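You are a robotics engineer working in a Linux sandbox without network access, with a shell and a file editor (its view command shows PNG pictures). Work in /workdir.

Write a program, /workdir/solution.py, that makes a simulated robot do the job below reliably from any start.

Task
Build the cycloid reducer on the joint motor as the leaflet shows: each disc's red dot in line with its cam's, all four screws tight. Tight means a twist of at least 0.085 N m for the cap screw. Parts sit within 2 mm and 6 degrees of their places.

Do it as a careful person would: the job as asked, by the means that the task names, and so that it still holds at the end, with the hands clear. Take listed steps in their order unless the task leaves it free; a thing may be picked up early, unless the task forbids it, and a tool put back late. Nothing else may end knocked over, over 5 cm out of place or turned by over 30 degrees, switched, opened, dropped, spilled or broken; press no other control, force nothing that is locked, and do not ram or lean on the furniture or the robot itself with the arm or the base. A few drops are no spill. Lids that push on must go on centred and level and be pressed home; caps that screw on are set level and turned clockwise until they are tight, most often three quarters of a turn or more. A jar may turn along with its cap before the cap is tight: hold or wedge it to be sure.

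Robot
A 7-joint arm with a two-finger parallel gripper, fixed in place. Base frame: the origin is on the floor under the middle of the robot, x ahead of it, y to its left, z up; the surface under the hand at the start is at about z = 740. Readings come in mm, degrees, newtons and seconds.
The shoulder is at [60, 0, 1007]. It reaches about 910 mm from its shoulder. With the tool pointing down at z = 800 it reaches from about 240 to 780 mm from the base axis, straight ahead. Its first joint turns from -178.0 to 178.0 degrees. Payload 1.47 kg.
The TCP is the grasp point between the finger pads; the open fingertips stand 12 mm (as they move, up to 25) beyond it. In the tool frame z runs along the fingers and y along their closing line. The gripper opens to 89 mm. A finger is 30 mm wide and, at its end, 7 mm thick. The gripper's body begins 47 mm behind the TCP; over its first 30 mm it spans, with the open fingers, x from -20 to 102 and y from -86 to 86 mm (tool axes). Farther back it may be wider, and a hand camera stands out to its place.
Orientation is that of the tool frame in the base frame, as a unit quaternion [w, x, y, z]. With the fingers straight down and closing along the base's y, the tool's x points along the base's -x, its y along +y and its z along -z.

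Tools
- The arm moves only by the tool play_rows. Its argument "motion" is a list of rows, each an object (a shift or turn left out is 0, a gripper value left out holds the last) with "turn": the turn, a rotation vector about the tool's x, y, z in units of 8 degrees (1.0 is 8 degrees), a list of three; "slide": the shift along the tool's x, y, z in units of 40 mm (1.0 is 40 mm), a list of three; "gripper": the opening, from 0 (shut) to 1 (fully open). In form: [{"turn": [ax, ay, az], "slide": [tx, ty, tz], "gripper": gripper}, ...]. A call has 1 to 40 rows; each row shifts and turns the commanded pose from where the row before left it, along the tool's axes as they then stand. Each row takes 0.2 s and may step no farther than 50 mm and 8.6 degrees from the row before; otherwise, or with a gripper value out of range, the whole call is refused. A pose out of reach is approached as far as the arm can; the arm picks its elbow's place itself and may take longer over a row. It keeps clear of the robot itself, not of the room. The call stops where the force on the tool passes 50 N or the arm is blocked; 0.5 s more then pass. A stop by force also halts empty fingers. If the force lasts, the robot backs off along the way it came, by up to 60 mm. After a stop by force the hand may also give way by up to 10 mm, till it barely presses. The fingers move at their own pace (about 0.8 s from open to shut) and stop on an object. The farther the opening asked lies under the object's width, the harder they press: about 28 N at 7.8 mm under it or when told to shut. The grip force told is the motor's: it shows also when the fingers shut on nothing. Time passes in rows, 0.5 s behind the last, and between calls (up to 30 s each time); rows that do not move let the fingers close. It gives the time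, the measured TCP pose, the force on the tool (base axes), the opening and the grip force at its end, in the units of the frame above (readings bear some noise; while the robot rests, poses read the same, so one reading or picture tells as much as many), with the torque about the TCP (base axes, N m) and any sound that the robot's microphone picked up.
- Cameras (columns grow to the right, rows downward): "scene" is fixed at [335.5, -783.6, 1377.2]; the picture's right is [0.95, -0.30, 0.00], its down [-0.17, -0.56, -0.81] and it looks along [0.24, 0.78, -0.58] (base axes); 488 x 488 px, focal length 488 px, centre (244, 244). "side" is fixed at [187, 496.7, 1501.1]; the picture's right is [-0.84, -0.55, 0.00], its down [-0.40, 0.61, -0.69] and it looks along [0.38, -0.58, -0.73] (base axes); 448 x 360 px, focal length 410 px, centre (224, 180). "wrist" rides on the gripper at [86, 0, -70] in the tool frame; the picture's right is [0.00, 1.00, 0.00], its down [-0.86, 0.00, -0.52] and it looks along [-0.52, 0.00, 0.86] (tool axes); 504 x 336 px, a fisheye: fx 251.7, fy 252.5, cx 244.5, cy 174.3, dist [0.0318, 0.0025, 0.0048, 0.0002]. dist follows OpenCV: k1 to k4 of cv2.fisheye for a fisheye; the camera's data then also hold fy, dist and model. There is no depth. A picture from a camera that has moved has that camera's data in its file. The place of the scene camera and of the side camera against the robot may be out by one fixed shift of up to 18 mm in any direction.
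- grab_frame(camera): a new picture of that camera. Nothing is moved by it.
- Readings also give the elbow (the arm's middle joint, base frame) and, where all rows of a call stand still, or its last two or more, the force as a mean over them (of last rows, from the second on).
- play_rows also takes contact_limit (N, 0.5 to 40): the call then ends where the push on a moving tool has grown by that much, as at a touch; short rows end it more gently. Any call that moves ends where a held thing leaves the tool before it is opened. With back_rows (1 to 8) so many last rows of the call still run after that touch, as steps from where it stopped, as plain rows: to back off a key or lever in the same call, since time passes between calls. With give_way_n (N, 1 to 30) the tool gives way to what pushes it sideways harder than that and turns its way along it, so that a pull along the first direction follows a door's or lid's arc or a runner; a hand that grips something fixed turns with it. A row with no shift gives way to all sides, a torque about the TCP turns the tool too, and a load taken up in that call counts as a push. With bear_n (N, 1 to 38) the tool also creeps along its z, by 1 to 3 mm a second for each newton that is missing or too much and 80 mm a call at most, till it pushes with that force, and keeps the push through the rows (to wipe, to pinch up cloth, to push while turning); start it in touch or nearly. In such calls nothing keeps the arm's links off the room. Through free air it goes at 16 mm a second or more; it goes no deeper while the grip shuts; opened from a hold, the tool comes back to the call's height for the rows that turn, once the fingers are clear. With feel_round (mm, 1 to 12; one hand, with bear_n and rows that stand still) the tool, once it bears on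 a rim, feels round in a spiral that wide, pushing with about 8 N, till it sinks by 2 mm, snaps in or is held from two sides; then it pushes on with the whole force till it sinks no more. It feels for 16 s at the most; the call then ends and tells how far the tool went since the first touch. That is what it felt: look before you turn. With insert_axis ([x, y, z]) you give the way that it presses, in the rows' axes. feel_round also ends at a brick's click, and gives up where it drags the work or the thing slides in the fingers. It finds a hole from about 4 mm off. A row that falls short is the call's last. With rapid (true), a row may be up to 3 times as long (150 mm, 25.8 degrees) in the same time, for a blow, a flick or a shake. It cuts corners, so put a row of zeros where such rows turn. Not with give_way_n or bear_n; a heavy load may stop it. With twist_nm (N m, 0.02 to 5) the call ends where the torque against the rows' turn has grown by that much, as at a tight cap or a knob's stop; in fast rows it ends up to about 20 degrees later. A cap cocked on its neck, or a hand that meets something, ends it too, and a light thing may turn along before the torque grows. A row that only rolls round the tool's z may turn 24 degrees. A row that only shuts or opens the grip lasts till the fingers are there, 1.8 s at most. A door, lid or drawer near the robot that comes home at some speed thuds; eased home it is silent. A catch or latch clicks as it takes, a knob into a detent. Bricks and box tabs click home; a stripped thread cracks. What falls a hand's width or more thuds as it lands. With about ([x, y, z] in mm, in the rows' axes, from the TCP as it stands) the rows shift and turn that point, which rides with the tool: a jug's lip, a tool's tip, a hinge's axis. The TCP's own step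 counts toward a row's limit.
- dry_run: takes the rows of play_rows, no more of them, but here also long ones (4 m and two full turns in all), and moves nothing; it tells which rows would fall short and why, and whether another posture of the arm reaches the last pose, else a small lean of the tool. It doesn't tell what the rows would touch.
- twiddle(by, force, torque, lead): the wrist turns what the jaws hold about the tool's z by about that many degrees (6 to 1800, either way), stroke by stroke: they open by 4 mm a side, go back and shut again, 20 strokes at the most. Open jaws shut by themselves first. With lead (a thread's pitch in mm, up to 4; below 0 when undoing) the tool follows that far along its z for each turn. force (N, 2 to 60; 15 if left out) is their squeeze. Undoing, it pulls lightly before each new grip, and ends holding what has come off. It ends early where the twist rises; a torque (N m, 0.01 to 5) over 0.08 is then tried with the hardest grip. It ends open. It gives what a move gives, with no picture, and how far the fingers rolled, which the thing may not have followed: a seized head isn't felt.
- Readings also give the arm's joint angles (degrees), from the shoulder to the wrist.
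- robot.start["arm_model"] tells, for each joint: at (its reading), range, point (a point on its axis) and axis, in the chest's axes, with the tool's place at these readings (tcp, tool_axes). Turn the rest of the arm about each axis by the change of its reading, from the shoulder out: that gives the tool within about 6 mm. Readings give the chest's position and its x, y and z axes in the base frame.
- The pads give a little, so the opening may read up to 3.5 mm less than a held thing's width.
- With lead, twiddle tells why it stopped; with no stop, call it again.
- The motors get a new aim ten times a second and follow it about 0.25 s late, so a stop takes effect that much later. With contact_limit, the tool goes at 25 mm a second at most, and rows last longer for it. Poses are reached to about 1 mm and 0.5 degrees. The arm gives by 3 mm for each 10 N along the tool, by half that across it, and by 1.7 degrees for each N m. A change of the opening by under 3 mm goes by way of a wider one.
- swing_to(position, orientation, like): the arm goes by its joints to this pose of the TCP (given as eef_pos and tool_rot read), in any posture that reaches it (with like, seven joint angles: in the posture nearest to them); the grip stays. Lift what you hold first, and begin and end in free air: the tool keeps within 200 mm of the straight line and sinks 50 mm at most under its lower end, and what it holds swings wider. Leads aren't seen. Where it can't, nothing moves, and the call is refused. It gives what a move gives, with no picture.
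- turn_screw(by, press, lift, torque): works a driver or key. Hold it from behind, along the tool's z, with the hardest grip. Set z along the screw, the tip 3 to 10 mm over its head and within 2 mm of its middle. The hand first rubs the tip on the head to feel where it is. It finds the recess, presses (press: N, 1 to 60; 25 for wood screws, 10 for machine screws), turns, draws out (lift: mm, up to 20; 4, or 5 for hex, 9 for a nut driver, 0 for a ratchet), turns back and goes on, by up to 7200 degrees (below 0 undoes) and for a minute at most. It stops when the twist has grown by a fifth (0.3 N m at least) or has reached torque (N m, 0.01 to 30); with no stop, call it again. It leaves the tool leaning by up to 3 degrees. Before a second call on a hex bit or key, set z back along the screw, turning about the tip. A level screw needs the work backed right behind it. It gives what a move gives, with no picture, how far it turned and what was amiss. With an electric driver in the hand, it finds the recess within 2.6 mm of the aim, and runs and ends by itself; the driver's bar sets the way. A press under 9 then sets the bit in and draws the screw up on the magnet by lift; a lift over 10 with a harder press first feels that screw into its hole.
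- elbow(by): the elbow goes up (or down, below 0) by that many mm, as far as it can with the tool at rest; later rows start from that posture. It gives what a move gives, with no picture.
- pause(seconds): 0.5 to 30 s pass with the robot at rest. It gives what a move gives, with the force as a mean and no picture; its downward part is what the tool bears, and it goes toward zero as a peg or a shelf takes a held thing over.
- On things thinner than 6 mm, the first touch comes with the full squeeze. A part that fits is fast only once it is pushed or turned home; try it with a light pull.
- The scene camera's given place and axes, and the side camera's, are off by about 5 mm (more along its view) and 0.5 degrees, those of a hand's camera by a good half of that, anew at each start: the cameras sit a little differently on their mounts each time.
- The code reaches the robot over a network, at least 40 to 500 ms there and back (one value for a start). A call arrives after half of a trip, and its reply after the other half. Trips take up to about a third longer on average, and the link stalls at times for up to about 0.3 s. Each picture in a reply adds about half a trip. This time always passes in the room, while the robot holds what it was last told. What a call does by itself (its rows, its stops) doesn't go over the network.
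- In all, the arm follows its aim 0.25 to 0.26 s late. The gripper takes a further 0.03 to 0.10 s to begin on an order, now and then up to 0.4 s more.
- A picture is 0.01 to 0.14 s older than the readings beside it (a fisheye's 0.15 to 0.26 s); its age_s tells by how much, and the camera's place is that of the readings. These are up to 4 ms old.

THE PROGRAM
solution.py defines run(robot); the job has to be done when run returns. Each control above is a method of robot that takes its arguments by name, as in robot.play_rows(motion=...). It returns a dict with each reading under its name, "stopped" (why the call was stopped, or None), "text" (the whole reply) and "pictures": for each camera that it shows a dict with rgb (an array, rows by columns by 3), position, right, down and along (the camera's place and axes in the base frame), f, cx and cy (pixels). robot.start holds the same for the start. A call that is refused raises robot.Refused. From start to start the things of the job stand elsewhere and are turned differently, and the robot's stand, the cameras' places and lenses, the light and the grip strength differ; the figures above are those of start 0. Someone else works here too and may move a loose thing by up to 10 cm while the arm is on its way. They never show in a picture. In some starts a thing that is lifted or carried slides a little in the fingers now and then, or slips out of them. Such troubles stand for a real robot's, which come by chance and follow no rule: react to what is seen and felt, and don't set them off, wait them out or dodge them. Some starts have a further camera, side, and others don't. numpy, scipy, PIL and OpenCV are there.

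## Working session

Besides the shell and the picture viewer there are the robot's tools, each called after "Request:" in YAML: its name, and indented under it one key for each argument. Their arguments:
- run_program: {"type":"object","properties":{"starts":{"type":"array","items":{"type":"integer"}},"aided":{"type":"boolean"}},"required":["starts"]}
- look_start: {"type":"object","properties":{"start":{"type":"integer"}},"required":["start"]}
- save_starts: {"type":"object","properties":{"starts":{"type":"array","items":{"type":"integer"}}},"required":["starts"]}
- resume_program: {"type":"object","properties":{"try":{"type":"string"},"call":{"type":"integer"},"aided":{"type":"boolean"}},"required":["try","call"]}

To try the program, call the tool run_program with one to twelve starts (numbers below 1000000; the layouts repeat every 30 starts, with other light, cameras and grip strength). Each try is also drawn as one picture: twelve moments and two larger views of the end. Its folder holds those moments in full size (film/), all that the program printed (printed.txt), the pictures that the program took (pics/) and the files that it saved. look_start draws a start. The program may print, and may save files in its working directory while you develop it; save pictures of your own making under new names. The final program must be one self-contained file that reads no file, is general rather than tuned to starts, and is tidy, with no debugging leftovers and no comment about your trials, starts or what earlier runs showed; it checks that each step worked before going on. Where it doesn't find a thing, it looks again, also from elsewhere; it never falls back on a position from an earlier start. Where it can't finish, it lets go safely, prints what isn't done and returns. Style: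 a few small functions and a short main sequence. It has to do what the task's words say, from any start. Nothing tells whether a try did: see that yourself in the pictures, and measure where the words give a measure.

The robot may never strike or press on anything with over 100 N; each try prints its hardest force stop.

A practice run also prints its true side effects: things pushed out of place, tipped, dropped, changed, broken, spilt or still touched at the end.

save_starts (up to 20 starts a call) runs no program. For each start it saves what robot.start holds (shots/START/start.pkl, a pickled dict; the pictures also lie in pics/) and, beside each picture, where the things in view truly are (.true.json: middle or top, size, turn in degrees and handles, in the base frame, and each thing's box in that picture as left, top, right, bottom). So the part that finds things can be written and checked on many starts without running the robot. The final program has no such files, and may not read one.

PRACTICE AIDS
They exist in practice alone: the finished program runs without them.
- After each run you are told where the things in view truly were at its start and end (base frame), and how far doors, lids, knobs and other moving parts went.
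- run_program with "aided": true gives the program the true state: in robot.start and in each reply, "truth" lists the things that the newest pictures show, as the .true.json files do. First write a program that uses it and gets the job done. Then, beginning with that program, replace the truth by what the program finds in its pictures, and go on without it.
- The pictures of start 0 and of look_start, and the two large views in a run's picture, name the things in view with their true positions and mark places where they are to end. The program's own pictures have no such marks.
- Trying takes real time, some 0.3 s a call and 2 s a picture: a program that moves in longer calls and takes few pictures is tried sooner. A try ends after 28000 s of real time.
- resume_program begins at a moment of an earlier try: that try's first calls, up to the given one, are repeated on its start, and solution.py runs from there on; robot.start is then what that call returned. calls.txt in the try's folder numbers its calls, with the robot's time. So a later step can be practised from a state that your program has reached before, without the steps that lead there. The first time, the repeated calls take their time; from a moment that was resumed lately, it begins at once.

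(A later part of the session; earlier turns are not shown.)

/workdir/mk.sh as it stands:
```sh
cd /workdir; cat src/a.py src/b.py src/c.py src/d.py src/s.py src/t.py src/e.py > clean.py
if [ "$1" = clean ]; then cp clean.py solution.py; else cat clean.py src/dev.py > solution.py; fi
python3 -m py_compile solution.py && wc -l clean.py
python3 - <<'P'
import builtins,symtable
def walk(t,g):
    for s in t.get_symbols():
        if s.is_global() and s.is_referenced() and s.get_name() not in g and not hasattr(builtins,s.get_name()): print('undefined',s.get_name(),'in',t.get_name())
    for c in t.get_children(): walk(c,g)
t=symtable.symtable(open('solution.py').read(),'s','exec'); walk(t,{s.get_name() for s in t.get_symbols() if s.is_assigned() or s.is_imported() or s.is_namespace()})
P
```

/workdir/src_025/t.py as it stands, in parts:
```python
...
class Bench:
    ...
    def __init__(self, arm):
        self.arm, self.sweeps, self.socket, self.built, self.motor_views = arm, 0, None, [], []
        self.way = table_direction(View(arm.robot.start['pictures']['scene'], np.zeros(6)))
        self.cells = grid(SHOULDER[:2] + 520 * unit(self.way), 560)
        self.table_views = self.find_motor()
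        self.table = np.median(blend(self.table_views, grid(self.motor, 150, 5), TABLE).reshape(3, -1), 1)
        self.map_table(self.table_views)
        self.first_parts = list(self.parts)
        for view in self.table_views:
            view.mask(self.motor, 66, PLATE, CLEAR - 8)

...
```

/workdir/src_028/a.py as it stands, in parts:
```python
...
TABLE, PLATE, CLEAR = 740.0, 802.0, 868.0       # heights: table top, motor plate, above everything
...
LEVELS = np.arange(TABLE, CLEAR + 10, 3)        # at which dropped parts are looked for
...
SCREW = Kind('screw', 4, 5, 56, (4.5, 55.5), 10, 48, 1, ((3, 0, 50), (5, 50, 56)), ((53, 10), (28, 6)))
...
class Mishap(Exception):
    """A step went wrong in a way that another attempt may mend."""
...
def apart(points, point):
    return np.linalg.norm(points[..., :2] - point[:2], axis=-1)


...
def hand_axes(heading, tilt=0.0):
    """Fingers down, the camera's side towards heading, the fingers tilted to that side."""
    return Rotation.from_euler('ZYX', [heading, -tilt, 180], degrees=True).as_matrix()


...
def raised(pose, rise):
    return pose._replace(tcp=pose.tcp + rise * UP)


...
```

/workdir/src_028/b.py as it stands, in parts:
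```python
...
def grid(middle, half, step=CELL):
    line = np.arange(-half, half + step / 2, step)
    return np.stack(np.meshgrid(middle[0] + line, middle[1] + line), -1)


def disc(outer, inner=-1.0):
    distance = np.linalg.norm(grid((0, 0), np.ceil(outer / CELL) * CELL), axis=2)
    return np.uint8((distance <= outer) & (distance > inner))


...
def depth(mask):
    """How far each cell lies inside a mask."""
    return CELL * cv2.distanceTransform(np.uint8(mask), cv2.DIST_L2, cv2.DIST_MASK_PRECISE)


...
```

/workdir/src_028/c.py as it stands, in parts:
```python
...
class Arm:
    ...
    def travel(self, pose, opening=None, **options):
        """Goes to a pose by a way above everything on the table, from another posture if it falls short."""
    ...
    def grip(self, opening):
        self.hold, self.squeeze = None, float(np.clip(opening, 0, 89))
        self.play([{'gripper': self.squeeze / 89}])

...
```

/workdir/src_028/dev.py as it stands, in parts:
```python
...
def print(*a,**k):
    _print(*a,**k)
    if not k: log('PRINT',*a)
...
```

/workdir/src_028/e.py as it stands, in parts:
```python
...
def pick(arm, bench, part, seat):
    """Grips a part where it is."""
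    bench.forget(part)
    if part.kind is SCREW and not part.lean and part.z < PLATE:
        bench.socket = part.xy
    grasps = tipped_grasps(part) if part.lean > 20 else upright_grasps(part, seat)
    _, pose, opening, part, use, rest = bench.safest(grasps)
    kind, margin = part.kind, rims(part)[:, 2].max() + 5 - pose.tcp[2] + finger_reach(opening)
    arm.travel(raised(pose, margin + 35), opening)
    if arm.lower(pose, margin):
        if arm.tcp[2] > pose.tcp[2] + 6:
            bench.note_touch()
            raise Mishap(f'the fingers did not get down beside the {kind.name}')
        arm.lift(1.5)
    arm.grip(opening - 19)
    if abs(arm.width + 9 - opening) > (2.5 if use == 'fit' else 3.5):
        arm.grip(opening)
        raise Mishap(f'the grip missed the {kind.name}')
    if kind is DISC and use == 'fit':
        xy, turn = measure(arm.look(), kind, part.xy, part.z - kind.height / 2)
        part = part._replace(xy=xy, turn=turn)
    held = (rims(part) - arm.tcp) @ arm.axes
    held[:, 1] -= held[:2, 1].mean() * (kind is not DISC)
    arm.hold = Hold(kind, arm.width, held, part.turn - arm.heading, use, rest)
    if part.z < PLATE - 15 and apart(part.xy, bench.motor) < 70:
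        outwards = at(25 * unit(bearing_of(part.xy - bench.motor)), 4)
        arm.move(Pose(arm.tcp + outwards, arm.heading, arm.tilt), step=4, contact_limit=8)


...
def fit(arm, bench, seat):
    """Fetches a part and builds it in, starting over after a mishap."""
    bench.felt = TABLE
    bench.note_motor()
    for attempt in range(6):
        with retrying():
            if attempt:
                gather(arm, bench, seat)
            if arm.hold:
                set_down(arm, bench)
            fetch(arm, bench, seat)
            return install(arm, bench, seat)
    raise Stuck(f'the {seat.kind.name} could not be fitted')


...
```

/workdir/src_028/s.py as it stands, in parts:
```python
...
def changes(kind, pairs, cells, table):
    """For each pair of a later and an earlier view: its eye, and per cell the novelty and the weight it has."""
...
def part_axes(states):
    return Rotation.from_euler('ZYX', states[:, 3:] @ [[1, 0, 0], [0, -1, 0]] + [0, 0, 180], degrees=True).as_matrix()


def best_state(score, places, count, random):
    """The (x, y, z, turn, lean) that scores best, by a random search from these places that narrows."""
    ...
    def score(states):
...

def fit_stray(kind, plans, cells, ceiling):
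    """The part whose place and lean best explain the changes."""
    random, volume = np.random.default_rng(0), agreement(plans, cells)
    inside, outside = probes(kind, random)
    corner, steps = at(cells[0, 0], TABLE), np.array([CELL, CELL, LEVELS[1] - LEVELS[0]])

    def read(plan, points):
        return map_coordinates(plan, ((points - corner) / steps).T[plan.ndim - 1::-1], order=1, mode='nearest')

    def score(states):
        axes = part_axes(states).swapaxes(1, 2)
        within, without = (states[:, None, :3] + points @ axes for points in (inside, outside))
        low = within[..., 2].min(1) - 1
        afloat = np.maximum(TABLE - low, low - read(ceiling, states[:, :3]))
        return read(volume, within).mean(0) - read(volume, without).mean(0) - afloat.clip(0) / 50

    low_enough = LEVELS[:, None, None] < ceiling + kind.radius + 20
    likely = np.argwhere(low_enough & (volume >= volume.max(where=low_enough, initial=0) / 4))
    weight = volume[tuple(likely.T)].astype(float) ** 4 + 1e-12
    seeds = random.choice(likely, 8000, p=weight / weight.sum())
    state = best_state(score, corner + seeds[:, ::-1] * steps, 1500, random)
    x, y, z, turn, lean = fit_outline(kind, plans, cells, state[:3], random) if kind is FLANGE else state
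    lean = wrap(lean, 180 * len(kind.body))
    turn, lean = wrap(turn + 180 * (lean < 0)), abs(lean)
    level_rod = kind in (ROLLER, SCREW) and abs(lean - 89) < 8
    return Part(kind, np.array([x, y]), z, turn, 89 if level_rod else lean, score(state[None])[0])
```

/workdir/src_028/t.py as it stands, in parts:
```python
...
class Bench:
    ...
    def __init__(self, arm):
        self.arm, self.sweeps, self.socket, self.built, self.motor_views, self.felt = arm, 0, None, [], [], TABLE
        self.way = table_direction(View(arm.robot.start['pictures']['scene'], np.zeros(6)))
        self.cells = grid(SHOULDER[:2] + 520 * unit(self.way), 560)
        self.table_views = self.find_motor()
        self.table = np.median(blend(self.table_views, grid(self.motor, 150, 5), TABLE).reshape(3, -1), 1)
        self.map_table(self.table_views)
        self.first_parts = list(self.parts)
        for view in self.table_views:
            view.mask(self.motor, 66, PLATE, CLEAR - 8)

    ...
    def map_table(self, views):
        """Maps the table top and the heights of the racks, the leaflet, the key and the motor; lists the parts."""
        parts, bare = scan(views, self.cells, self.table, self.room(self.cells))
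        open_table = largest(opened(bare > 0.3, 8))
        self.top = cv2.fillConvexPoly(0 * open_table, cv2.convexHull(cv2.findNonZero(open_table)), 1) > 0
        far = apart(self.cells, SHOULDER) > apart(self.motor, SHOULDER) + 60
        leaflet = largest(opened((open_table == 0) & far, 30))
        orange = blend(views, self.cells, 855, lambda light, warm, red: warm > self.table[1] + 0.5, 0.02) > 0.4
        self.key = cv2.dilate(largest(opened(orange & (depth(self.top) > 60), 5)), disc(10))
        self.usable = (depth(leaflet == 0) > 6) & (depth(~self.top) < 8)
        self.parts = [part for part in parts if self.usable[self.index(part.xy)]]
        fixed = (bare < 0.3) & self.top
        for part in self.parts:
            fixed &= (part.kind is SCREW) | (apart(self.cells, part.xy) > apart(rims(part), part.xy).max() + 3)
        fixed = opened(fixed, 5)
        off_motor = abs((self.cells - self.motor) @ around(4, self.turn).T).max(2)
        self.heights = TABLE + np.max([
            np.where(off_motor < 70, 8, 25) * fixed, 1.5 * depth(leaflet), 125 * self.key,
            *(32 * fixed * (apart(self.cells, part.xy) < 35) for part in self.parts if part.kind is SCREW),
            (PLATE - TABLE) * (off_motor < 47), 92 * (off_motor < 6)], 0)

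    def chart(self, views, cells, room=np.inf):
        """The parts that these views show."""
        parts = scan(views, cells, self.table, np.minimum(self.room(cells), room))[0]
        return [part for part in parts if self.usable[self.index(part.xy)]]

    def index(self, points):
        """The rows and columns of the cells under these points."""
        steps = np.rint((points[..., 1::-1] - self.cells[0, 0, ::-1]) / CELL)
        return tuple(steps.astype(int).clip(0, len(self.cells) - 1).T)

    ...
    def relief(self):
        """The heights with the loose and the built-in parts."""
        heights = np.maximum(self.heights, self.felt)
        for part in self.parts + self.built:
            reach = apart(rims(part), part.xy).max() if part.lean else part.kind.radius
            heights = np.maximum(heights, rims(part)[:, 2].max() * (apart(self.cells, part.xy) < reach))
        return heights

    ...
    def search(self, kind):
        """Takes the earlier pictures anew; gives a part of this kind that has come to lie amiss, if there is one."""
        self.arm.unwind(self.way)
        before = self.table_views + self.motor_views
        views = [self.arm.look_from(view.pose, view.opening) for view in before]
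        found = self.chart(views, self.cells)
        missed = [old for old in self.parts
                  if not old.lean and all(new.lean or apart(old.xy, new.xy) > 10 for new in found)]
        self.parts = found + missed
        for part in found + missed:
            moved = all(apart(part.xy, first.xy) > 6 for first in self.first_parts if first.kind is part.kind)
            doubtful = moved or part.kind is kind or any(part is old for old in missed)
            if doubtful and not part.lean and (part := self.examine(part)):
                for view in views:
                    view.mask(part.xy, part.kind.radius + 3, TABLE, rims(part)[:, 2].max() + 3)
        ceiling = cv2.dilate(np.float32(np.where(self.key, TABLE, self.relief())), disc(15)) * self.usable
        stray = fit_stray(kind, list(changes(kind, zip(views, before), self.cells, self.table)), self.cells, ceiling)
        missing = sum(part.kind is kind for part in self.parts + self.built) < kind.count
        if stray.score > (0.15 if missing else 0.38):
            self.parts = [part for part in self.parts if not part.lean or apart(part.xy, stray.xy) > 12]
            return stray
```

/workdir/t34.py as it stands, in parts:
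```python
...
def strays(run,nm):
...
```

```bash
cd /workdir; python3 - <<'P'
import re
def sub(f,a,b):
    s=open(f).read(); assert s.count(a)==1,(f,a,s.count(a)); open(f,'w').write(s.replace(a,b))
sub('src/s.py','''def fit_stray(kind, plans, cells, ceiling):
    """The part whose place and lean best explain the changes."""''','''def fit_stray(kind, plans, cells, ceiling, misses):
    """The part whose place and lean best explain the changes, unlike those that a grip has missed."""''')
sub('src/s.py','''    low_enough = LEVELS''','''    def promise(states):
        total = score(states)
        for miss in misses:
            alike = part_axes(states)[:, :, 2] @ hand_axes(miss.turn, miss.lean)[:, 2]
            total -= 0.15 * (apart(states, miss.xy) < 20) * (alike.clip(0) if kind is SCREW else alike) ** 2
        return total

    low_enough = LEVELS''')
sub('src/s.py','state = best_state(score, corner + seeds','state = best_state(promise, corner + seeds')
sub('src/t.py','''        self.arm, self.sweeps, self.socket, self.built, self.motor_views, self.felt = arm, 0, None, [], [], TABLE
''','''        self.arm, self.sweeps, self.socket, self.built, self.motor_views = arm, 0, None, [], []
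        self.felt, self.misses = TABLE, []
''')
sub('src/t.py','''        stray = fit_stray(kind, list(changes(kind, zip(views, before), self.cells, self.table)), self.cells, ceiling)
''','''        plans = list(changes(kind, zip(views, before), self.cells, self.table))
        stray = fit_stray(kind, plans, self.cells, ceiling, self.misses)
''')
sub('src/t.py','''        self.parts = [part for part in parts if self.usable[self.index(part.xy)]]
''','''        self.stocked = self.usable & (depth(self.key == 0) > 30)
        self.parts = [part for part in parts if self.stocked[self.index(part.xy)]]
''')
sub('src/t.py','return [part for part in parts if self.usable[self.index(part.xy)]]','return [part for part in parts if self.stocked[self.index(part.xy)]]')
sub('src/e.py','    bench.felt = TABLE\n','    bench.felt, bench.misses = TABLE, []\n')
sub('src/e.py','''        arm.grip(opening)
        raise Mishap(f'the grip missed''','''        arm.grip(opening)
        bench.misses.append(part)
        raise Mishap(f'the grip missed''')
sub('src/e.py','    arm.travel(raised(pose, margin + 35), opening)\n','    arm.travel(raised(pose, margin + 35), opening, contact_limit=10)\n')
P
cat > t39.py <<'P'
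from t34 import *
run,key,n=sys.argv[1],sys.argv[2],int(sys.argv[3])
for i,(b,k,new,old,l) in enumerate(strays(run,5)):
    if key in l:
        print(l.strip())
        xy=np.array(l[l.index('[')+1:l.index(']')].split(),float)
        cells=grid(xy,120)
        P=list(changes(k,zip(new,old),cells,b.table))
        ceil=cv2.dilate(np.float32(np.where(b.key,TABLE,b.relief())),disc(15))[b.index(cells)].T
        M=[]
        for _ in range(3):
            p=fit_stray(k,P,cells,ceil,M); M.append(p); print('    ',p.xy,np.array(p[2:]),flush=True)
        n-=1
        if not n: break
P
grep -n "stray\|PRINT" runs/028_start246/log.txt | cut -c1-150; time python3 t39.py 028_start250 '[597' 2
```

```text
266:1216.5 #850 PRINT Trying again: the screw is not on its seat.
273:1337.6 #939   stray (screw [217.9 381.2] 744.6 -66.8 89) 0.43
287:1491.9 #1042   stray (screw [263.4 517.2] 744.8 -119.8 89) 0.44
293:1519.3 #1053 PRINT Trying again: the grip missed the screw.
296:1639.3 #1134   stray (screw [262.6 519.4] 744.2 -121.0 89) 0.43
302:1663.8 #1145 PRINT Trying again: the grip missed the screw.
307:1782.1 #1230   stray (screw [263.2 519.1] 744.4 -120.2 89) 0.44
313:1809.0 #1241 PRINT Trying again: the grip missed the screw.
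316:1920.4 #1326   stray (screw [263.0 520.4] 744.5 60.7 89) 0.44
427:2998.3 #1592 PRINT The reducer is built.
1456.5 #946   stray (roller [597.7 231.7] 761.8 104.5 32.1) 0.27
     [597.68 231.67] [761.94 103.78  31.96   0.27]
     [596.27 216.19] [758.13 -95.58  72.07   0.25]
     [596.46 236.22] [772.67 -71.79  30.5    0.2 ]
1572.3 #1007   stray (roller [597.2 229.4] 766.0 87.8 33.1) 0.28
     [597.06 229.29] [765.47  88.63  35.36   0.27]
     [595.38 215.64] [757.93 -95.48  69.41   0.25]
     [595.12 196.87] [760.56 118.01  29.16   0.17]
numpy/_core/fromnumeric.py:3860: RuntimeWarning: Mean of empty slice.
  return _methods._mean(a, axis=axis, dtype=dtype,
numpy/_core/_methods.py:136: RuntimeWarning: invalid value encountered in divide
  ret = um.true_divide(

real	0m41.896s
user	0m42.948s
sys	0m2.260s
```

```bash
cd /workdir; time python3 t39.py 028_start246 '[263.4' 1 2>/dev/null; awk 'length>120' src/[a-e].py src/s.py src/t.py; sed -n 270,330p runs/028_start246/log.txt | cut -c1-200
```

```text
1491.9 #1042   stray (screw [263.4 517.2] 744.8 -119.8 89) 0.44
     [264.23 518.56] [744.46  61.22  89.     0.59]
     [263.67 517.61] [ 744.44 -118.83   89.      0.52]
     [264.31 518.79] [744.48  62.47  89.     0.59]
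1325.8 #931   REJECT screw [-49.8 477.4] shot 205
1330.6 #935   REJECT screw [166.2 511.9] shot 206
1337.6 #939   REJECT roller [215.7 229.9] shot 207
1337.6 #939   stray (screw [217.9 381.2] 744.6 -66.8 89) 0.43
1337.6 #939   search screw True shot 208
1337.6 #939   pose [218.1 380.9 768.5] rel -134 t 25 15 lay 26
1354.1 #943     free [218.9 383.4 780.8] F [0.5 -0.4 0.6]
1359.5 #948     touch [217.5 381.4 769.2] F [-0.3 0.2 0.3]
1363.2 #950   held (screw 4.6 [14.1 -0.1 35.7] 0.3 lay 26) w 4.6 [69.0 22.0 6.0 122.0 -21.0 57.0 156.0]
1363.2 #950   pose [246.0 488.7 768.4] rel -9 t 48 19 stand -41
1363.2 #950   pose [263.6 519.2 771.0] rel -9 t 26 16.6
1371.0 #954     free [264.5 520.1 781.8] F [0.4 0.1 -0.8]
1377.3 #959     touch [263.4 518.0 770.8] F [-0.3 0.1 0.5]
1382.5 #961   set down [263.7 519.4]
1385.5 #963   unwind [48.0 -15.0 2.0 122.0 1.0 73.0 -1.0] 
1433.3 #1011 chart scr[441 125]1.7 scr[472 95]1.6 scr[-53 480]1.2 scr[-74 500]1.2 scr[-60 486]1.2 scr[-80 507]1.1
1486.1 #1038   REJECT roller [-11.0 687.9] shot 238
1491.9 #1042   stray (screw [263.4 517.2] 744.8 -119.8 89) 0.44
1491.9 #1042   search screw True shot 240
1491.9 #1042   pose [280.3 546.7 765.3] rel -8 t 0 19 lay -1
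1510.2 #1046     free [281.8 546.7 781.4] F [0.1 -0.8 -0.9]
1515.7 #1051     free [279.0 546.1 765.3] F [0.5 -0.3 0.5]
1519.3 #1053 ! pick Mishap('the grip missed the screw')
1519.3 #1053 PRINT Trying again: the grip missed the screw.
1523.0 #1055   unwind [48.0 -15.0 1.0 122.0 0.0 73.0 -0.0] 
1571.0 #1103 chart rol[-17 452]1.0 scr[441 125]1.7 scr[472 95]1.6 scr[-57 483]1.2 scr[-72 498]1.2 scr[-83 510]1.1 scr[-65 491]1.1
1639.3 #1134   stray (screw [262.6 519.4] 744.2 -121.0 89) 0.43
1639.3 #1134   search screw True shot 272
1639.3 #1134   pose [280.1 548.5 764.7] rel -9 t 0 19 lay -1
1655.1 #1138     free [279.4 549.6 780.8] F [-0.3 0.2 0.0]
1660.4 #1143     free [280.9 548.7 765.2] F [-0.1 -1.0 1.1]
1663.8 #1145 ! pick Mishap('the grip missed the screw')
1663.8 #1145 PRINT Trying again: the grip missed the screw.
1667.5 #1147   unwind [48.0 -15.0 1.0 122.0 0.0 73.0 -0.0] 
1715.3 #1195 chart scr[441 125]1.7 scr[472 95]1.5 scr[-54 482]1.3 scr[-74 501]1.2 scr[-62 489]1.0 scr[-24 447]1.0
1757.7 #1210   REJECT screw [-73.8 501.4] shot 299
1769.9 #1222   REJECT roller [-17.6 456.1] shot 302
1782.1 #1230   stray (screw [263.2 519.1] 744.4 -120.2 89) 0.44
1782.1 #1230   search screw True shot 305
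1782.1 #1230   pose [280.3 548.4 764.9] rel -8 t 0 19 lay -1
1800.1 #1234     free [278.6 548.1 778.4] F [0.4 -0.3 -0.5]
1805.4 #1239     free [280.0 549.0 766.3] F [0.8 -0.2 -0.3]
1809.0 #1241 ! pick Mishap('the grip missed the screw')
1809.0 #1241 PRINT Trying again: the grip missed the screw.
1812.7 #1243   unwind [49.0 -15.0 1.0 122.0 0.0 73.0 -0.0] 
1860.9 #1291 chart scr[441 125]1.6 scr[472 95]1.6 scr[-60 485]1.3 scr[-77 501]1.2 scr[-69 494]1.2 scr[-53 479]1.1
1920.4 #1326   stray (screw [263.0 520.4] 744.5 60.7 89) 0.44
1920.4 #1326   search screw True shot 338
1920.4 #1326   pose [245.6 489.4 767.9] rel -9 t 48 19 stand -41
1938.9 #1330     free [246.6 490.3 780.9] F [0.4 -0.5 1.6]
1944.1 #1335     free [245.5 487.9 768.7] F [0.0 0.4 -0.1]
1946.8 #1336   held (screw 8.8 [25.1 -0.3 64.6] 0.5 stand -41) w 8.8 [118.0 48.0 -50.0 145.0 -15.0 -46.0 48.0]
1946.8 #1336   pose [514.4 104.4 821.3] rel -73 t -41 20.8
1955.9 #1341     free [515.5 102.5 842.6] F [0.0 0.4 -0.3]
1961.8 #1346     free [513.9 105.0 817.0] F [-0.1 -0.3 -0.5]
1967.8 #1348   set down [502.9 124.8]
1977.6 #1353   unwind [61.0 -15.0 1.0 122.0 0.0 73.0 -0.0] 
1979.4 #1355   round [268.1 523.1] shot 338 scr[0.0 0.0]inf
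1982.5 #1358   REJECT screw [268.1 523.1] shot 340
1988.2 #1363   round [502.9 124.8] shot 341 scr[0.0 1.5]1.7 scr[-61.5 1.5]1.5 scr[-30.0 -30.0]1.5
1991.7 #1366   find screw [502.1 125.2] 0.0 shot 343
real	0m28.384s
user	0m29.680s
sys	0m1.864s
```

```bash
cd /workdir; sh mk.sh clean; cmp clean.py solution.py && grep -n "open(\|pickle\|truth" solution.py; rm -rf src_029; cp -r src src_029; cp solution.py v/solution_029.py
```

```text
1191 clean.py
```

Request:
run_program:
  starts: [260,261,262,263,270,271,272,273,274,275,277,278]

```text
start 260: the program ran to its end; ended at 3215 s after 1428 calls; force stops 0; side effects: none; picture: runs/029_start260/film.png
truly, at the start (base frame, mm): brass cam middle [748.0, -162.0, 745.0], turned -58.0 degrees; cycloid disc middle [814.0, -87.0, 745.0], turned 176.0 degrees; black cam middle [790.0, 329.0, 745.0], turned 19.0 degrees; cycloid disc middle [485.0, 121.0, 745.0], turned 80.0 degrees; steel roller middle [606.0, 297.0, 762.0], turned -3.0 degrees; steel roller middle [677.0, 55.0, 762.0], turned 38.0 degrees; steel roller middle [848.0, 112.0, 762.0], turned 92.0 degrees; steel roller middle [757.0, 41.0, 762.0], turned -26.0 degrees; steel roller middle [692.0, 223.0, 762.0], turned 37.0 degrees; steel roller middle [705.0, 112.0, 762.0], turned 144.0 degrees; steel roller middle [805.0, -7.0, 762.0], turned -143.0 degrees; steel roller middle [756.0, -39.0, 762.0], turned -168.0 degrees; output flange middle [673.0, -183.0, 767.0], turned -102.0 degrees; ball bearing middle [799.0, -237.0, 745.0], turned 48.0 degrees; reducer cover middle [529.0, -78.0, 767.0], turned 88.0 degrees; cap screw middle [594.0, -367.0, 772.0], turned -90.0 degrees
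truly, at the end (base frame, mm): cycloid disc middle [657.0, -71.0, 807.0], turned -89.0 degrees; black cam middle [657.0, -68.0, 818.0], turned -93.0 degrees; cycloid disc middle [657.0, -69.0, 818.0], turned 89.0 degrees; steel roller middle [632.0, -95.0, 814.0], turned -79.0 degrees; steel roller middle [657.0, -35.0, 814.0], turned 31.0 degrees; steel roller middle [681.0, -45.0, 814.0], turned 36.0 degrees; steel roller middle [657.0, -105.0, 814.0], turned -26.0 degrees; steel roller middle [622.0, -70.0, 814.0], turned -77.0 degrees; steel roller middle [692.0, -70.0, 814.0], turned 45.0 degrees; steel roller middle [682.0, -95.0, 814.0], turned -98.0 degrees; steel roller middle [632.0, -45.0, 814.0], turned -123.0 degrees; output flange middle [657.0, -70.0, 831.0], turned -88.0 degrees; ball bearing middle [657.0, -71.0, 840.0], turned 59.0 degrees; reducer cover middle [657.0, -70.0, 829.0], turned 90.0 degrees; cap screw middle [694.0, -107.0, 823.0], turned -88.0 degrees; cap screw middle [620.0, -33.0, 823.0], turned 3.0 degrees
Trying again: the screw is not on its seat.
The reducer is built.

start 261: the program ran to its end; ended at 2555 s after 1283 calls; force stops 0; side effects: none; picture: runs/029_start261/film.png
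truly, at the start (base frame, mm): brass cam middle [515.0, 581.0, 745.0], turned 141.0 degrees; cycloid disc middle [346.0, 710.0, 745.0], turned -157.0 degrees; black cam middle [245.0, 375.0, 745.0], turned 31.0 degrees; cycloid disc middle [191.0, 729.0, 745.0], turned 43.0 degrees; steel roller middle [271.0, 620.0, 762.0], turned -7.0 degrees; steel roller middle [455.0, 566.0, 762.0], turned -171.0 degrees; steel roller middle [252.0, 558.0, 762.0], turned 161.0 degrees; steel roller middle [310.0, 568.0, 762.0], turned -38.0 degrees; steel roller middle [520.0, 492.0, 762.0], turned 151.0 degrees; steel roller middle [540.0, 393.0, 762.0], turned -134.0 degrees; steel roller middle [349.0, 487.0, 762.0], turned -157.0 degrees; steel roller middle [473.0, 501.0, 762.0], turned 121.0 degrees; output flange middle [594.0, 460.0, 767.0], turned 167.0 degrees; ball bearing middle [344.0, 326.0, 745.0], turned -120.0 degrees; reducer cover middle [676.0, 331.0, 767.0], turned 106.0 degrees; cap screw middle [609.0, 161.0, 772.0], turned -45.0 degrees
truly, at the end (base frame, mm): brass cam middle [445.0, 414.0, 807.0], turned -45.0 degrees; cycloid disc middle [444.0, 415.0, 807.0], turned -43.0 degrees; black cam middle [442.0, 417.0, 818.0], turned -46.0 degrees; cycloid disc middle [443.0, 416.0, 818.0], turned 136.0 degrees; steel roller middle [408.0, 415.0, 814.0], turned 13.0 degrees; steel roller middle [419.0, 390.0, 814.0], turned -82.0 degrees; steel roller middle [443.0, 380.0, 814.0], turned 92.0 degrees; steel roller middle [468.0, 440.0, 814.0], turned 31.0 degrees; steel roller middle [478.0, 416.0, 814.0], turned -168.0 degrees; steel roller middle [443.0, 450.0, 814.0], turned -174.0 degrees; steel roller middle [419.0, 440.0, 814.0], turned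 -172.0 degrees; steel roller middle [468.0, 390.0, 814.0], turned 116.0 degrees; output flange middle [443.0, 415.0, 831.0], turned -134.0 degrees; ball bearing middle [443.0, 415.0, 840.0], turned -143.0 degrees; reducer cover middle [443.0, 416.0, 829.0], turned 135.0 degrees; cap screw middle [443.0, 468.0, 823.0], turned -35.0 degrees
Trying again: the disc slipped out of the fingers.
Trying again: the disc slipped out of the fingers.
The reducer is built.

start 262: the program ran to its end; ended at 4828 s after 2914 calls; force stops 0; side effects: cy screw2 on the floor; picture: runs/029_start262/film.png
truly, at the start (base frame, mm): brass cam middle [476.0, 400.0, 745.0], turned 32.0 degrees; cycloid disc middle [253.0, 602.0, 745.0], turned -124.0 degrees; black cam middle [297.0, 542.0, 745.0], turned 123.0 degrees; cycloid disc middle [-31.0, 523.0, 745.0], turned -131.0 degrees; steel roller middle [257.0, 738.0, 762.0], turned 155.0 degrees; steel roller middle [241.0, 315.0, 762.0], turned -119.0 degrees; steel roller middle [325.0, 571.0, 762.0], turned 38.0 degrees; steel roller middle [184.0, 337.0, 762.0], turned 11.0 degrees; steel roller middle [275.0, 274.0, 762.0], turned 36.0 degrees; steel roller middle [393.0, 600.0, 762.0], turned 32.0 degrees; steel roller middle [428.0, 433.0, 762.0], turned 135.0 degrees; steel roller middle [138.0, 357.0, 762.0], turned -71.0 degrees; output flange middle [401.0, 511.0, 767.0], turned -180.0 degrees; ball bearing middle [350.0, 228.0, 745.0], turned 79.0 degrees; reducer cover middle [507.0, 273.0, 767.0], turned -63.0 degrees; cap screw middle [503.0, 125.0, 772.0], turned -45.0 degrees
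truly, at the end (base frame, mm): brass cam middle [339.0, 379.0, 807.0], turned -45.0 degrees; cycloid disc middle [338.0, 379.0, 807.0], turned -45.0 degrees; black cam middle [336.0, 381.0, 818.0], turned -46.0 degrees; cycloid disc middle [337.0, 381.0, 818.0], turned 135.0 degrees; steel roller middle [337.0, 415.0, 814.0], turned 76.0 degrees; steel roller middle [302.0, 380.0, 814.0], turned -88.0 degrees; steel roller middle [312.0, 405.0, 814.0], turned 13.0 degrees; steel roller middle [362.0, 355.0, 814.0], turned -13.0 degrees; steel roller middle [337.0, 345.0, 814.0], turned -13.0 degrees; steel roller middle [362.0, 405.0, 814.0], turned 107.0 degrees; steel roller middle [372.0, 380.0, 814.0], turned 175.0 degrees; steel roller middle [312.0, 355.0, 814.0], turned -17.0 degrees; output flange middle [337.0, 380.0, 831.0], turned 135.0 degrees; ball bearing middle [337.0, 380.0, 840.0], turned 92.0 degrees; reducer cover middle [338.0, 380.0, 829.0], turned -45.0 degrees; cap screw middle [337.0, 433.0, 827.0], turned -45.0 degrees
Trying again: the roller slipped out of the fingers.
Trying again: the screw slipped out of the fingers.
Trying again: the grip missed the screw.
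Trying again: the screw did not go in.
Trying again: the screw slipped out of the fingers.
Trying again: the fingers did not get down beside the screw.
Trying again: the grip missed the screw.
Trying again: the grip missed the screw.
Trying again: the grip missed the screw.
Trying again: the grip missed the screw.
Trying again: the grip missed the screw.
Trying again: no screw was found.
Trying again: a part is out of reach.
Trying again: the fingers did not get down beside the screw.
Trying again: the grip missed the screw.
Trying again: the grip missed the screw.
Trying again: the fingers did not get down beside the screw.
Trying again: the grip missed the screw.
Trying again: a part is out of reach.
Trying again: no screw was found.
Trying again: the screw slipped out of the fingers.
Trying again: the grip missed the screw.
Trying again: no screw was found.
Trying again: a part is out of reach.
Trying again: the fingers did not get down beside the screw.
Trying again: no screw was found.
Trying again: the fingers did not get down beside the screw.
Trying again: a part is out of reach.
Trying again: the grip missed the screw.
Trying again: a part is out of reach.
Trying again: the grip missed the screw.
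Trying again: a part is out of reach.
Trying again: no screw was found.
Stopped: the screw could not be fitted. Not done: screw, tightening the screws

start 263: the program ran to its end; ended at 2758 s after 1236 calls; force stops 0; side effects: none; picture: runs/029_start263/film.png
truly, at the start (base frame, mm): brass cam middle [172.0, 778.0, 745.0], turned -36.0 degrees; cycloid disc middle [426.0, 514.0, 745.0], turned -134.0 degrees; black cam middle [388.0, 653.0, 745.0], turned -105.0 degrees; cycloid disc middle [215.0, 644.0, 745.0], turned 70.0 degrees; steel roller middle [281.0, 680.0, 762.0], turned 58.0 degrees; steel roller middle [83.0, 457.0, 762.0], turned 101.0 degrees; steel roller middle [96.0, 667.0, 762.0], turned 152.0 degrees; steel roller middle [523.0, 539.0, 762.0], turned 129.0 degrees; steel roller middle [249.0, 403.0, 762.0], turned 129.0 degrees; steel roller middle [336.0, 202.0, 762.0], turned -68.0 degrees; steel roller middle [409.0, 609.0, 762.0], turned 46.0 degrees; steel roller middle [456.0, 328.0, 762.0], turned 121.0 degrees; output flange middle [150.0, 396.0, 767.0], turned -6.0 degrees; ball bearing middle [285.0, 587.0, 745.0], turned 21.0 degrees; reducer cover middle [548.0, 311.0, 767.0], turned -37.0 degrees; cap screw middle [538.0, 161.0, 772.0], turned -45.0 degrees
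truly, at the end (base frame, mm): brass cam middle [374.0, 414.0, 807.0], turned -45.0 degrees; cycloid disc middle [373.0, 415.0, 807.0], turned -45.0 degrees; black cam middle [371.0, 417.0, 818.0], turned -42.0 degrees; cycloid disc middle [372.0, 416.0, 818.0], turned 135.0 degrees; steel roller middle [348.0, 390.0, 814.0], turned 132.0 degrees; steel roller middle [372.0, 380.0, 814.0], turned 12.0 degrees; steel roller middle [397.0, 440.0, 814.0], turned -163.0 degrees; steel roller middle [408.0, 415.0, 814.0], turned 169.0 degrees; steel roller middle [337.0, 415.0, 814.0], turned 159.0 degrees; steel roller middle [372.0, 450.0, 814.0], turned -107.0 degrees; steel roller middle [347.0, 440.0, 814.0], turned 32.0 degrees; steel roller middle [397.0, 390.0, 814.0], turned 125.0 degrees; output flange middle [373.0, 415.0, 831.0], turned 48.0 degrees; ball bearing middle [372.0, 416.0, 840.0], turned 11.0 degrees; reducer cover middle [373.0, 416.0, 829.0], turned -45.0 degrees; cap screw middle [425.0, 415.0, 823.0], turned -40.0 degrees
Trying again: the fingers did not get down beside the disc.
The reducer is built.

start 270: the program ran to its end; ended at 2276 s after 1190 calls; force stops 0; side effects: none; picture: runs/029_start270/film.png
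truly, at the start (base frame, mm): brass cam middle [739.0, -217.0, 745.0], turned 78.0 degrees; cycloid disc middle [438.0, 200.0, 745.0], turned 35.0 degrees; black cam middle [743.0, -131.0, 745.0], turned 166.0 degrees; cycloid disc middle [681.0, 86.0, 745.0], turned 107.0 degrees; steel roller middle [795.0, 105.0, 762.0], turned 17.0 degrees; steel roller middle [724.0, -2.0, 762.0], turned 153.0 degrees; steel roller middle [425.0, -71.0, 762.0], turned -124.0 degrees; steel roller middle [487.0, -92.0, 762.0], turned 12.0 degrees; steel roller middle [484.0, -15.0, 762.0], turned 51.0 degrees; steel roller middle [454.0, -20.0, 762.0], turned 82.0 degrees; steel roller middle [737.0, -82.0, 762.0], turned -130.0 degrees; steel roller middle [766.0, 80.0, 762.0], turned -178.0 degrees; output flange middle [524.0, -180.0, 767.0], turned -176.0 degrees; ball bearing middle [673.0, -148.0, 745.0], turned -3.0 degrees; reducer cover middle [729.0, -311.0, 767.0], turned -161.0 degrees; cap screw middle [544.0, -367.0, 772.0], turned -90.0 degrees
truly, at the end (base frame, mm): brass cam middle [607.0, -72.0, 807.0], turned -90.0 degrees; cycloid disc middle [607.0, -70.0, 818.0], turned 90.0 degrees; black cam middle [607.0, -68.0, 818.0], turned -90.0 degrees; cycloid disc middle [607.0, -71.0, 807.0], turned -91.0 degrees; steel roller middle [642.0, -70.0, 814.0], turned -94.0 degrees; steel roller middle [607.0, -105.0, 814.0], turned 153.0 degrees; steel roller middle [632.0, -45.0, 814.0], turned -160.0 degrees; steel roller middle [582.0, -95.0, 814.0], turned -22.0 degrees; steel roller middle [632.0, -95.0, 814.0], turned 95.0 degrees; steel roller middle [583.0, -45.0, 814.0], turned 127.0 degrees; steel roller middle [572.0, -70.0, 814.0], turned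 148.0 degrees; steel roller middle [607.0, -35.0, 814.0], turned -168.0 degrees; output flange middle [607.0, -70.0, 831.0], turned 179.0 degrees; ball bearing middle [607.0, -70.0, 840.0], turned 20.0 degrees; reducer cover middle [607.0, -70.0, 829.0], turned 180.0 degrees; cap screw middle [644.0, -108.0, 823.0], turned -78.0 degrees
The reducer is built.

start 271: the program ran to its end; ended at 2605 s after 1221 calls; force stops 0; side effects: none; picture: runs/029_start271/film.png
truly, at the start (base frame, mm): brass cam middle [175.0, 600.0, 745.0], turned 102.0 degrees; cycloid disc middle [232.0, 267.0, 745.0], turned -40.0 degrees; black cam middle [282.0, 680.0, 745.0], turned 156.0 degrees; cycloid disc middle [-32.0, 533.0, 745.0], turned 120.0 degrees; steel roller middle [359.0, 556.0, 762.0], turned -152.0 degrees; steel roller middle [332.0, 250.0, 762.0], turned 133.0 degrees; steel roller middle [279.0, 316.0, 762.0], turned -149.0 degrees; steel roller middle [109.0, 398.0, 762.0], turned -28.0 degrees; steel roller middle [222.0, 634.0, 762.0], turned 170.0 degrees; steel roller middle [251.0, 438.0, 762.0], turned -81.0 degrees; steel roller middle [109.0, 634.0, 762.0], turned -17.0 degrees; steel roller middle [484.0, 421.0, 762.0], turned -155.0 degrees; output flange middle [607.0, 65.0, 767.0], turned -16.0 degrees; ball bearing middle [425.0, 494.0, 745.0], turned 97.0 degrees; reducer cover middle [533.0, 312.0, 767.0], turned -44.0 degrees; cap screw middle [503.0, 125.0, 772.0], turned -45.0 degrees
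truly, at the end (base frame, mm): brass cam middle [338.0, 379.0, 807.0], turned -45.0 degrees; cycloid disc middle [338.0, 380.0, 807.0], turned -45.0 degrees; black cam middle [336.0, 381.0, 818.0], turned -45.0 degrees; cycloid disc middle [337.0, 380.0, 818.0], turned 135.0 degrees; steel roller middle [312.0, 355.0, 814.0], turned -77.0 degrees; steel roller middle [337.0, 415.0, 814.0], turned 95.0 degrees; steel roller middle [362.0, 355.0, 814.0], turned -164.0 degrees; steel roller middle [337.0, 345.0, 814.0], turned -104.0 degrees; steel roller middle [372.0, 380.0, 814.0], turned -179.0 degrees; steel roller middle [312.0, 405.0, 814.0], turned -66.0 degrees; steel roller middle [302.0, 380.0, 814.0], turned -16.0 degrees; steel roller middle [362.0, 404.0, 814.0], turned -59.0 degrees; output flange middle [337.0, 380.0, 831.0], turned 45.0 degrees; ball bearing middle [338.0, 380.0, 840.0], turned 101.0 degrees; reducer cover middle [337.0, 380.0, 829.0], turned -45.0 degrees; cap screw middle [284.0, 380.0, 823.0], turned -29.0 degrees
Trying again: the disc slipped out of the fingers.
Trying again: the black cam slipped out of the fingers.
The reducer is built.

start 272: the program ran to its end; ended at 2896 s after 1114 calls; force stops 0; side effects: none; picture: runs/029_start272/film.png
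truly, at the start (base frame, mm): brass cam middle [550.0, 217.0, 745.0], turned 31.0 degrees; cycloid disc middle [343.0, 713.0, 745.0], turned 24.0 degrees; black cam middle [281.0, 204.0, 745.0], turned -57.0 degrees; cycloid disc middle [479.0, 546.0, 745.0], turned 7.0 degrees; steel roller middle [495.0, 359.0, 762.0], turned -43.0 degrees; steel roller middle [239.0, 380.0, 762.0], turned -149.0 degrees; steel roller middle [541.0, 433.0, 762.0], turned -40.0 degrees; steel roller middle [297.0, 344.0, 762.0], turned 119.0 degrees; steel roller middle [498.0, 463.0, 762.0], turned 121.0 degrees; steel roller middle [501.0, 298.0, 762.0], turned -134.0 degrees; steel roller middle [583.0, 495.0, 762.0], turned 8.0 degrees; steel roller middle [550.0, 579.0, 762.0], turned -177.0 degrees; output flange middle [571.0, 276.0, 767.0], turned -88.0 degrees; ball bearing middle [352.0, 201.0, 745.0], turned 6.0 degrees; reducer cover middle [506.0, 74.0, 767.0], turned 3.0 degrees; cap screw middle [344.0, 33.0, 772.0], turned -90.0 degrees
truly, at the end (base frame, mm): cycloid disc middle [407.0, 331.0, 818.0], turned 90.0 degrees; cycloid disc middle [407.0, 329.0, 807.0], turned -89.0 degrees; steel roller middle [407.0, 295.0, 814.0], turned -53.0 degrees; steel roller middle [382.0, 305.0, 814.0], turned 106.0 degrees; steel roller middle [442.0, 330.0, 814.0], turned 11.0 degrees; steel roller middle [407.0, 365.0, 814.0], turned 59.0 degrees; steel roller middle [372.0, 330.0, 814.0], turned 163.0 degrees; steel roller middle [432.0, 305.0, 814.0], turned -119.0 degrees; steel roller middle [382.0, 355.0, 814.0], turned 22.0 degrees; steel roller middle [432.0, 355.0, 814.0], turned 98.0 degrees; output flange middle [407.0, 330.0, 831.0], turned -90.0 degrees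; ball bearing middle [407.0, 330.0, 840.0], turned 20.0 degrees; reducer cover middle [408.0, 331.0, 829.0], turned 0.0 degrees; cap screw middle [445.0, 292.0, 823.0], turned -84.0 degrees; cap screw middle [370.0, 367.0, 823.0], turned -69.0 degrees; cap screw middle [445.0, 367.0, 823.0], turned -82.0 degrees
The reducer is built.

start 273: the program ran to its end; ended at 2985 s after 1502 calls; force stops 0; side effects: none; picture: runs/029_start273/film.png
truly, at the start (base frame, mm): brass cam middle [311.0, 683.0, 745.0], turned 114.0 degrees; cycloid disc middle [413.0, 563.0, 745.0], turned -114.0 degrees; black cam middle [403.0, 743.0, 745.0], turned 37.0 degrees; cycloid disc middle [172.0, 706.0, 745.0], turned 79.0 degrees; steel roller middle [429.0, 282.0, 762.0], turned -144.0 degrees; steel roller middle [389.0, 336.0, 762.0], turned 179.0 degrees; steel roller middle [401.0, 268.0, 762.0], turned -121.0 degrees; steel roller middle [329.0, 346.0, 762.0], turned -146.0 degrees; steel roller middle [343.0, 306.0, 762.0], turned 132.0 degrees; steel roller middle [337.0, 650.0, 762.0], turned -69.0 degrees; steel roller middle [491.0, 325.0, 762.0], turned 162.0 degrees; steel roller middle [245.0, 618.0, 762.0], turned -123.0 degrees; output flange middle [479.0, 214.0, 767.0], turned 74.0 degrees; ball bearing middle [602.0, 519.0, 745.0], turned 87.0 degrees; reducer cover middle [600.0, 350.0, 767.0], turned 111.0 degrees; cap screw middle [609.0, 161.0, 772.0], turned -45.0 degrees
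truly, at the end (base frame, mm): 
Trying again: the brass cam slipped out of the fingers.
Trying again: the roller slipped out of the fingers.
Trying again: the cover slipped out of the fingers.
The reducer is built.

start 274: the program ran to its end; ended at 2138 s after 1055 calls; force stops 0; side effects: none; picture: runs/029_start274/film.png
truly, at the start (base frame, mm): brass cam middle [439.0, 204.0, 745.0], turned -11.0 degrees; cycloid disc middle [636.0, 144.0, 745.0], turned -166.0 degrees; black cam middle [527.0, 12.0, 745.0], turned 7.0 degrees; cycloid disc middle [457.0, -45.0, 745.0], turned 26.0 degrees; steel roller middle [502.0, 235.0, 766.0], turned 91.0 degrees; steel roller middle [756.0, 164.0, 762.0], turned 25.0 degrees; steel roller middle [605.0, 306.0, 762.0], turned 123.0 degrees; steel roller middle [626.0, 40.0, 762.0], turned 121.0 degrees; steel roller middle [463.0, 267.0, 762.0], turned 107.0 degrees; steel roller middle [678.0, 260.0, 762.0], turned -108.0 degrees; steel roller middle [599.0, 258.0, 762.0], turned 95.0 degrees; steel roller middle [702.0, 73.0, 762.0], turned 114.0 degrees; output flange middle [552.0, -219.0, 767.0], turned -73.0 degrees; ball bearing middle [444.0, -240.0, 745.0], turned 34.0 degrees; reducer cover middle [678.0, -213.0, 767.0], turned 32.0 degrees; cap screw middle [544.0, -367.0, 772.0], turned -90.0 degrees
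truly, at the end (base frame, mm): brass cam middle [607.0, -72.0, 807.0], turned -90.0 degrees; cycloid disc middle [607.0, -71.0, 807.0], turned -93.0 degrees; black cam middle [607.0, -68.0, 818.0], turned -88.0 degrees; cycloid disc middle [607.0, -69.0, 818.0], turned 87.0 degrees; steel roller middle [582.0, -95.0, 814.0], turned 13.0 degrees; steel roller middle [632.0, -95.0, 814.0], turned 79.0 degrees; steel roller middle [642.0, -70.0, 814.0], turned 4.0 degrees; steel roller middle [572.0, -70.0, 814.0], turned 31.0 degrees; steel roller middle [607.0, -105.0, 814.0], turned 78.0 degrees; steel roller middle [632.0, -45.0, 814.0], turned -173.0 degrees; steel roller middle [607.0, -35.0, 814.0], turned 65.0 degrees; steel roller middle [582.0, -45.0, 814.0], turned 149.0 degrees; output flange middle [607.0, -70.0, 831.0], turned -93.0 degrees; ball bearing middle [607.0, -70.0, 840.0], turned 56.0 degrees; reducer cover middle [607.0, -70.0, 829.0], turned 0.0 degrees; cap screw middle [570.0, -33.0, 823.0], turned -69.0 degrees
The reducer is built.

start 275: the program ran to its end; ended at 2998 s after 1328 calls; force stops 0; side effects: none; picture: runs/029_start275/film.png
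truly, at the start (base frame, mm): brass cam middle [748.0, -187.0, 745.0], turned 179.0 degrees; cycloid disc middle [518.0, -21.0, 745.0], turned 179.0 degrees; black cam middle [804.0, -163.0, 745.0], turned -161.0 degrees; cycloid disc middle [747.0, 32.0, 745.0], turned 123.0 degrees; steel roller middle [604.0, 258.0, 746.0], turned -179.0 degrees; steel roller middle [665.0, 299.0, 762.0], turned 9.0 degrees; steel roller middle [483.0, 32.0, 762.0], turned -93.0 degrees; steel roller middle [499.0, -106.0, 762.0], turned 16.0 degrees; steel roller middle [667.0, 15.0, 762.0], turned -97.0 degrees; steel roller middle [641.0, 346.0, 762.0], turned 167.0 degrees; steel roller middle [743.0, 325.0, 762.0], turned 66.0 degrees; steel roller middle [494.0, 291.0, 762.0], turned 77.0 degrees; output flange middle [787.0, -339.0, 767.0], turned 66.0 degrees; ball bearing middle [787.0, -72.0, 745.0], turned 52.0 degrees; reducer cover middle [510.0, -457.0, 767.0], turned 168.0 degrees; cap screw middle [594.0, -367.0, 772.0], turned -90.0 degrees
truly, at the end (base frame, mm): cycloid disc middle [657.0, -69.0, 818.0], turned 91.0 degrees; cycloid disc middle [658.0, -71.0, 807.0], turned -90.0 degrees; steel roller middle [622.0, -70.0, 814.0], turned 177.0 degrees; steel roller middle [632.0, -45.0, 814.0], turned 71.0 degrees; steel roller middle [692.0, -70.0, 814.0], turned 47.0 degrees; steel roller middle [682.0, -95.0, 814.0], turned 92.0 degrees; output flange middle [657.0, -70.0, 831.0], turned 91.0 degrees; ball bearing middle [657.0, -70.0, 840.0], turned 57.0 degrees; reducer cover middle [658.0, -70.0, 829.0], turned 180.0 degrees; cap screw middle [620.0, -33.0, 823.0], turned -80.0 degrees; cap screw middle [694.0, -108.0, 823.0], turned -91.0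 degrees; cap screw middle [619.0, -108.0, 823.0], turned -91.0 degrees; cap screw middle [694.0, -33.0, 823.0], turned -69.0 degrees; hex key middle [692.0, -400.0, 798.0], turned 0.0 degrees; leaflet middle [994.0, 10.0, 873.0], turned -87.0 degrees
Trying again: the grip missed the black cam.
The reducer is built.

start 277: the program ran to its end; ended at 2073 s after 1020 calls; force stops 0; side effects: none; picture: runs/029_start277/film.png
truly, at the start (base frame, mm): brass cam middle [384.0, 160.0, 745.0], turned -94.0 degrees; cycloid disc middle [637.0, -161.0, 745.0], turned -33.0 degrees; black cam middle [538.0, -277.0, 745.0], turned 76.0 degrees; cycloid disc middle [400.0, 296.0, 745.0], turned 121.0 degrees; steel roller middle [597.0, 16.0, 746.0], turned 167.0 degrees; steel roller middle [582.0, 56.0, 746.0], turned 16.0 degrees; steel roller middle [379.0, 46.0, 762.0], turned 77.0 degrees; steel roller middle [491.0, 264.0, 762.0], turned -59.0 degrees; steel roller middle [573.0, 309.0, 762.0], turned 79.0 degrees; steel roller middle [640.0, 94.0, 762.0], turned 7.0 degrees; steel roller middle [576.0, 212.0, 762.0], turned -146.0 degrees; steel roller middle [658.0, 138.0, 762.0], turned -148.0 degrees; output flange middle [416.0, -220.0, 767.0], turned -146.0 degrees; ball bearing middle [433.0, -451.0, 745.0], turned 25.0 degrees; reducer cover middle [414.0, -56.0, 767.0], turned 4.0 degrees; cap screw middle [494.0, -367.0, 772.0], turned -90.0 degrees
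truly, at the end (base frame, mm): brass cam middle [557.0, -72.0, 807.0], turned -90.0 degrees; cycloid disc middle [557.0, -71.0, 807.0], turned -90.0 degrees; black cam middle [557.0, -68.0, 818.0], turned -90.0 degrees; cycloid disc middle [557.0, -69.0, 818.0], turned 89.0 degrees; steel roller middle [532.0, -95.0, 814.0], turned -8.0 degrees; steel roller middle [582.0, -45.0, 814.0], turned -19.0 degrees; steel roller middle [532.0, -45.0, 814.0], turned 112.0 degrees; steel roller middle [582.0, -95.0, 814.0], turned -43.0 degrees; steel roller middle [557.0, -105.0, 814.0], turned 50.0 degrees; steel roller middle [592.0, -70.0, 814.0], turned 104.0 degrees; output flange middle [557.0, -70.0, 831.0], turned -92.0 degrees; ball bearing middle [557.0, -70.0, 840.0], turned 68.0 degrees; reducer cover middle [558.0, -70.0, 829.0], turned 0.0 degrees; cap screw middle [520.0, -108.0, 823.0], turned -79.0 degrees; cap screw middle [594.0, -33.0, 823.0], turned -70.0 degrees; cap screw middle [520.0, -33.0, 823.0], turned -67.0 degrees
The reducer is built.

start 278: the program ran to its end; ended at 6770 s after 4157 calls; force stops 0; side effects: none; picture: runs/029_start278/film.png
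truly, at the start (base frame, mm): brass cam middle [781.0, -93.0, 745.0], turned 150.0 degrees; cycloid disc middle [646.0, 174.0, 745.0], turned -28.0 degrees; black cam middle [711.0, 30.0, 745.0], turned 24.0 degrees; cycloid disc middle [799.0, 249.0, 745.0], turned -179.0 degrees; steel roller middle [446.0, 223.0, 762.0], turned 85.0 degrees; steel roller middle [587.0, 257.0, 762.0], turned -172.0 degrees; steel roller middle [451.0, -143.0, 762.0], turned -153.0 degrees; steel roller middle [710.0, -58.0, 762.0], turned -160.0 degrees; steel roller middle [437.0, 72.0, 762.0], turned -164.0 degrees; steel roller middle [426.0, 104.0, 762.0], turned -15.0 degrees; steel roller middle [746.0, 42.0, 762.0], turned 11.0 degrees; steel roller middle [440.0, 176.0, 762.0], turned -155.0 degrees; output flange middle [486.0, -93.0, 767.0], turned 0.0 degrees; ball bearing middle [487.0, -2.0, 745.0], turned 12.0 degrees; reducer cover middle [701.0, -202.0, 767.0], turned -14.0 degrees; cap screw middle [544.0, -367.0, 772.0], turned -90.0 degrees
truly, at the end (base frame, mm): brass cam middle [607.0, -72.0, 807.0], turned -91.0 degrees; cycloid disc middle [607.0, -70.0, 818.0], turned 92.0 degrees; cycloid disc middle [607.0, -71.0, 807.0], turned -91.0 degrees; steel roller middle [525.0, 92.0, 762.0], turned -22.0 degrees; steel roller middle [607.0, -105.0, 814.0], turned 158.0 degrees; steel roller middle [632.0, -95.0, 814.0], turned -92.0 degrees; steel roller middle [642.0, -70.0, 814.0], turned 121.0 degrees; steel roller middle [582.0, -45.0, 814.0], turned -125.0 degrees; steel roller middle [631.0, -45.0, 814.0], turned -79.0 degrees; steel roller middle [582.0, -95.0, 814.0], turned -35.0 degrees; steel roller middle [572.0, -70.0, 814.0], turned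 100.0 degrees; output flange middle [607.0, -70.0, 831.0], turned -1.0 degrees; ball bearing middle [607.0, -70.0, 840.0], turned -41.0 degrees; reducer cover middle [607.0, -71.0, 829.0], turned 0.0 degrees; cap screw middle [644.0, -107.0, 823.0], turned -79.0 degrees; cap screw middle [644.0, -33.0, 823.0], turned -52.0 degrees
Trying again: the roller slipped out of the fingers.
Trying again: the grip missed the roller.
Trying again: the grip missed the roller.
Trying again: the fingers did not get down beside the roller.
Trying again: the fingers did not get down beside the roller.
Trying again: the fingers did not get down beside the roller.
Trying again: the grip missed the roller.
Trying again: the fingers did not get down beside the roller.
Trying again: the roller did not go in.
Trying again: the grip missed the roller.
Trying again: the grip missed the roller.
Trying again: the grip missed the roller.
Trying again: the grip missed the roller.
Trying again: the grip missed the roller.
Trying again: the grip missed the roller.
Trying again: the grip missed the roller.
Trying again: no roller was found.
Trying again: the grip missed the roller.
Trying again: the grip missed the roller.
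Trying again: no roller was found.
Trying again: the grip missed the roller.
Trying again: the grip missed the roller.
Trying again: the grip missed the roller.
Trying again: no roller was found.
Trying again: the grip missed the roller.
Trying again: the grip missed the roller.
Trying again: the grip missed the roller.
Trying again: the grip missed the roller.
Trying again: the grip missed the roller.
Trying again: the fingers did not get down beside the roller.
Trying again: the grip missed the roller.
Trying again: no roller was found.
Trying again: the grip missed the roller.
Trying again: the grip missed the roller.
Trying again: the grip missed the roller.
Trying again: the grip missed the roller.
Trying again: the grip missed the roller.
Trying again: the grip missed the roller.
Trying again: the grip missed the roller.
Trying again: no roller was found.
Trying again: the grip missed the roller.
Trying again: the grip missed the roller.
Trying again: the grip missed the roller.
The reducer is built.
```

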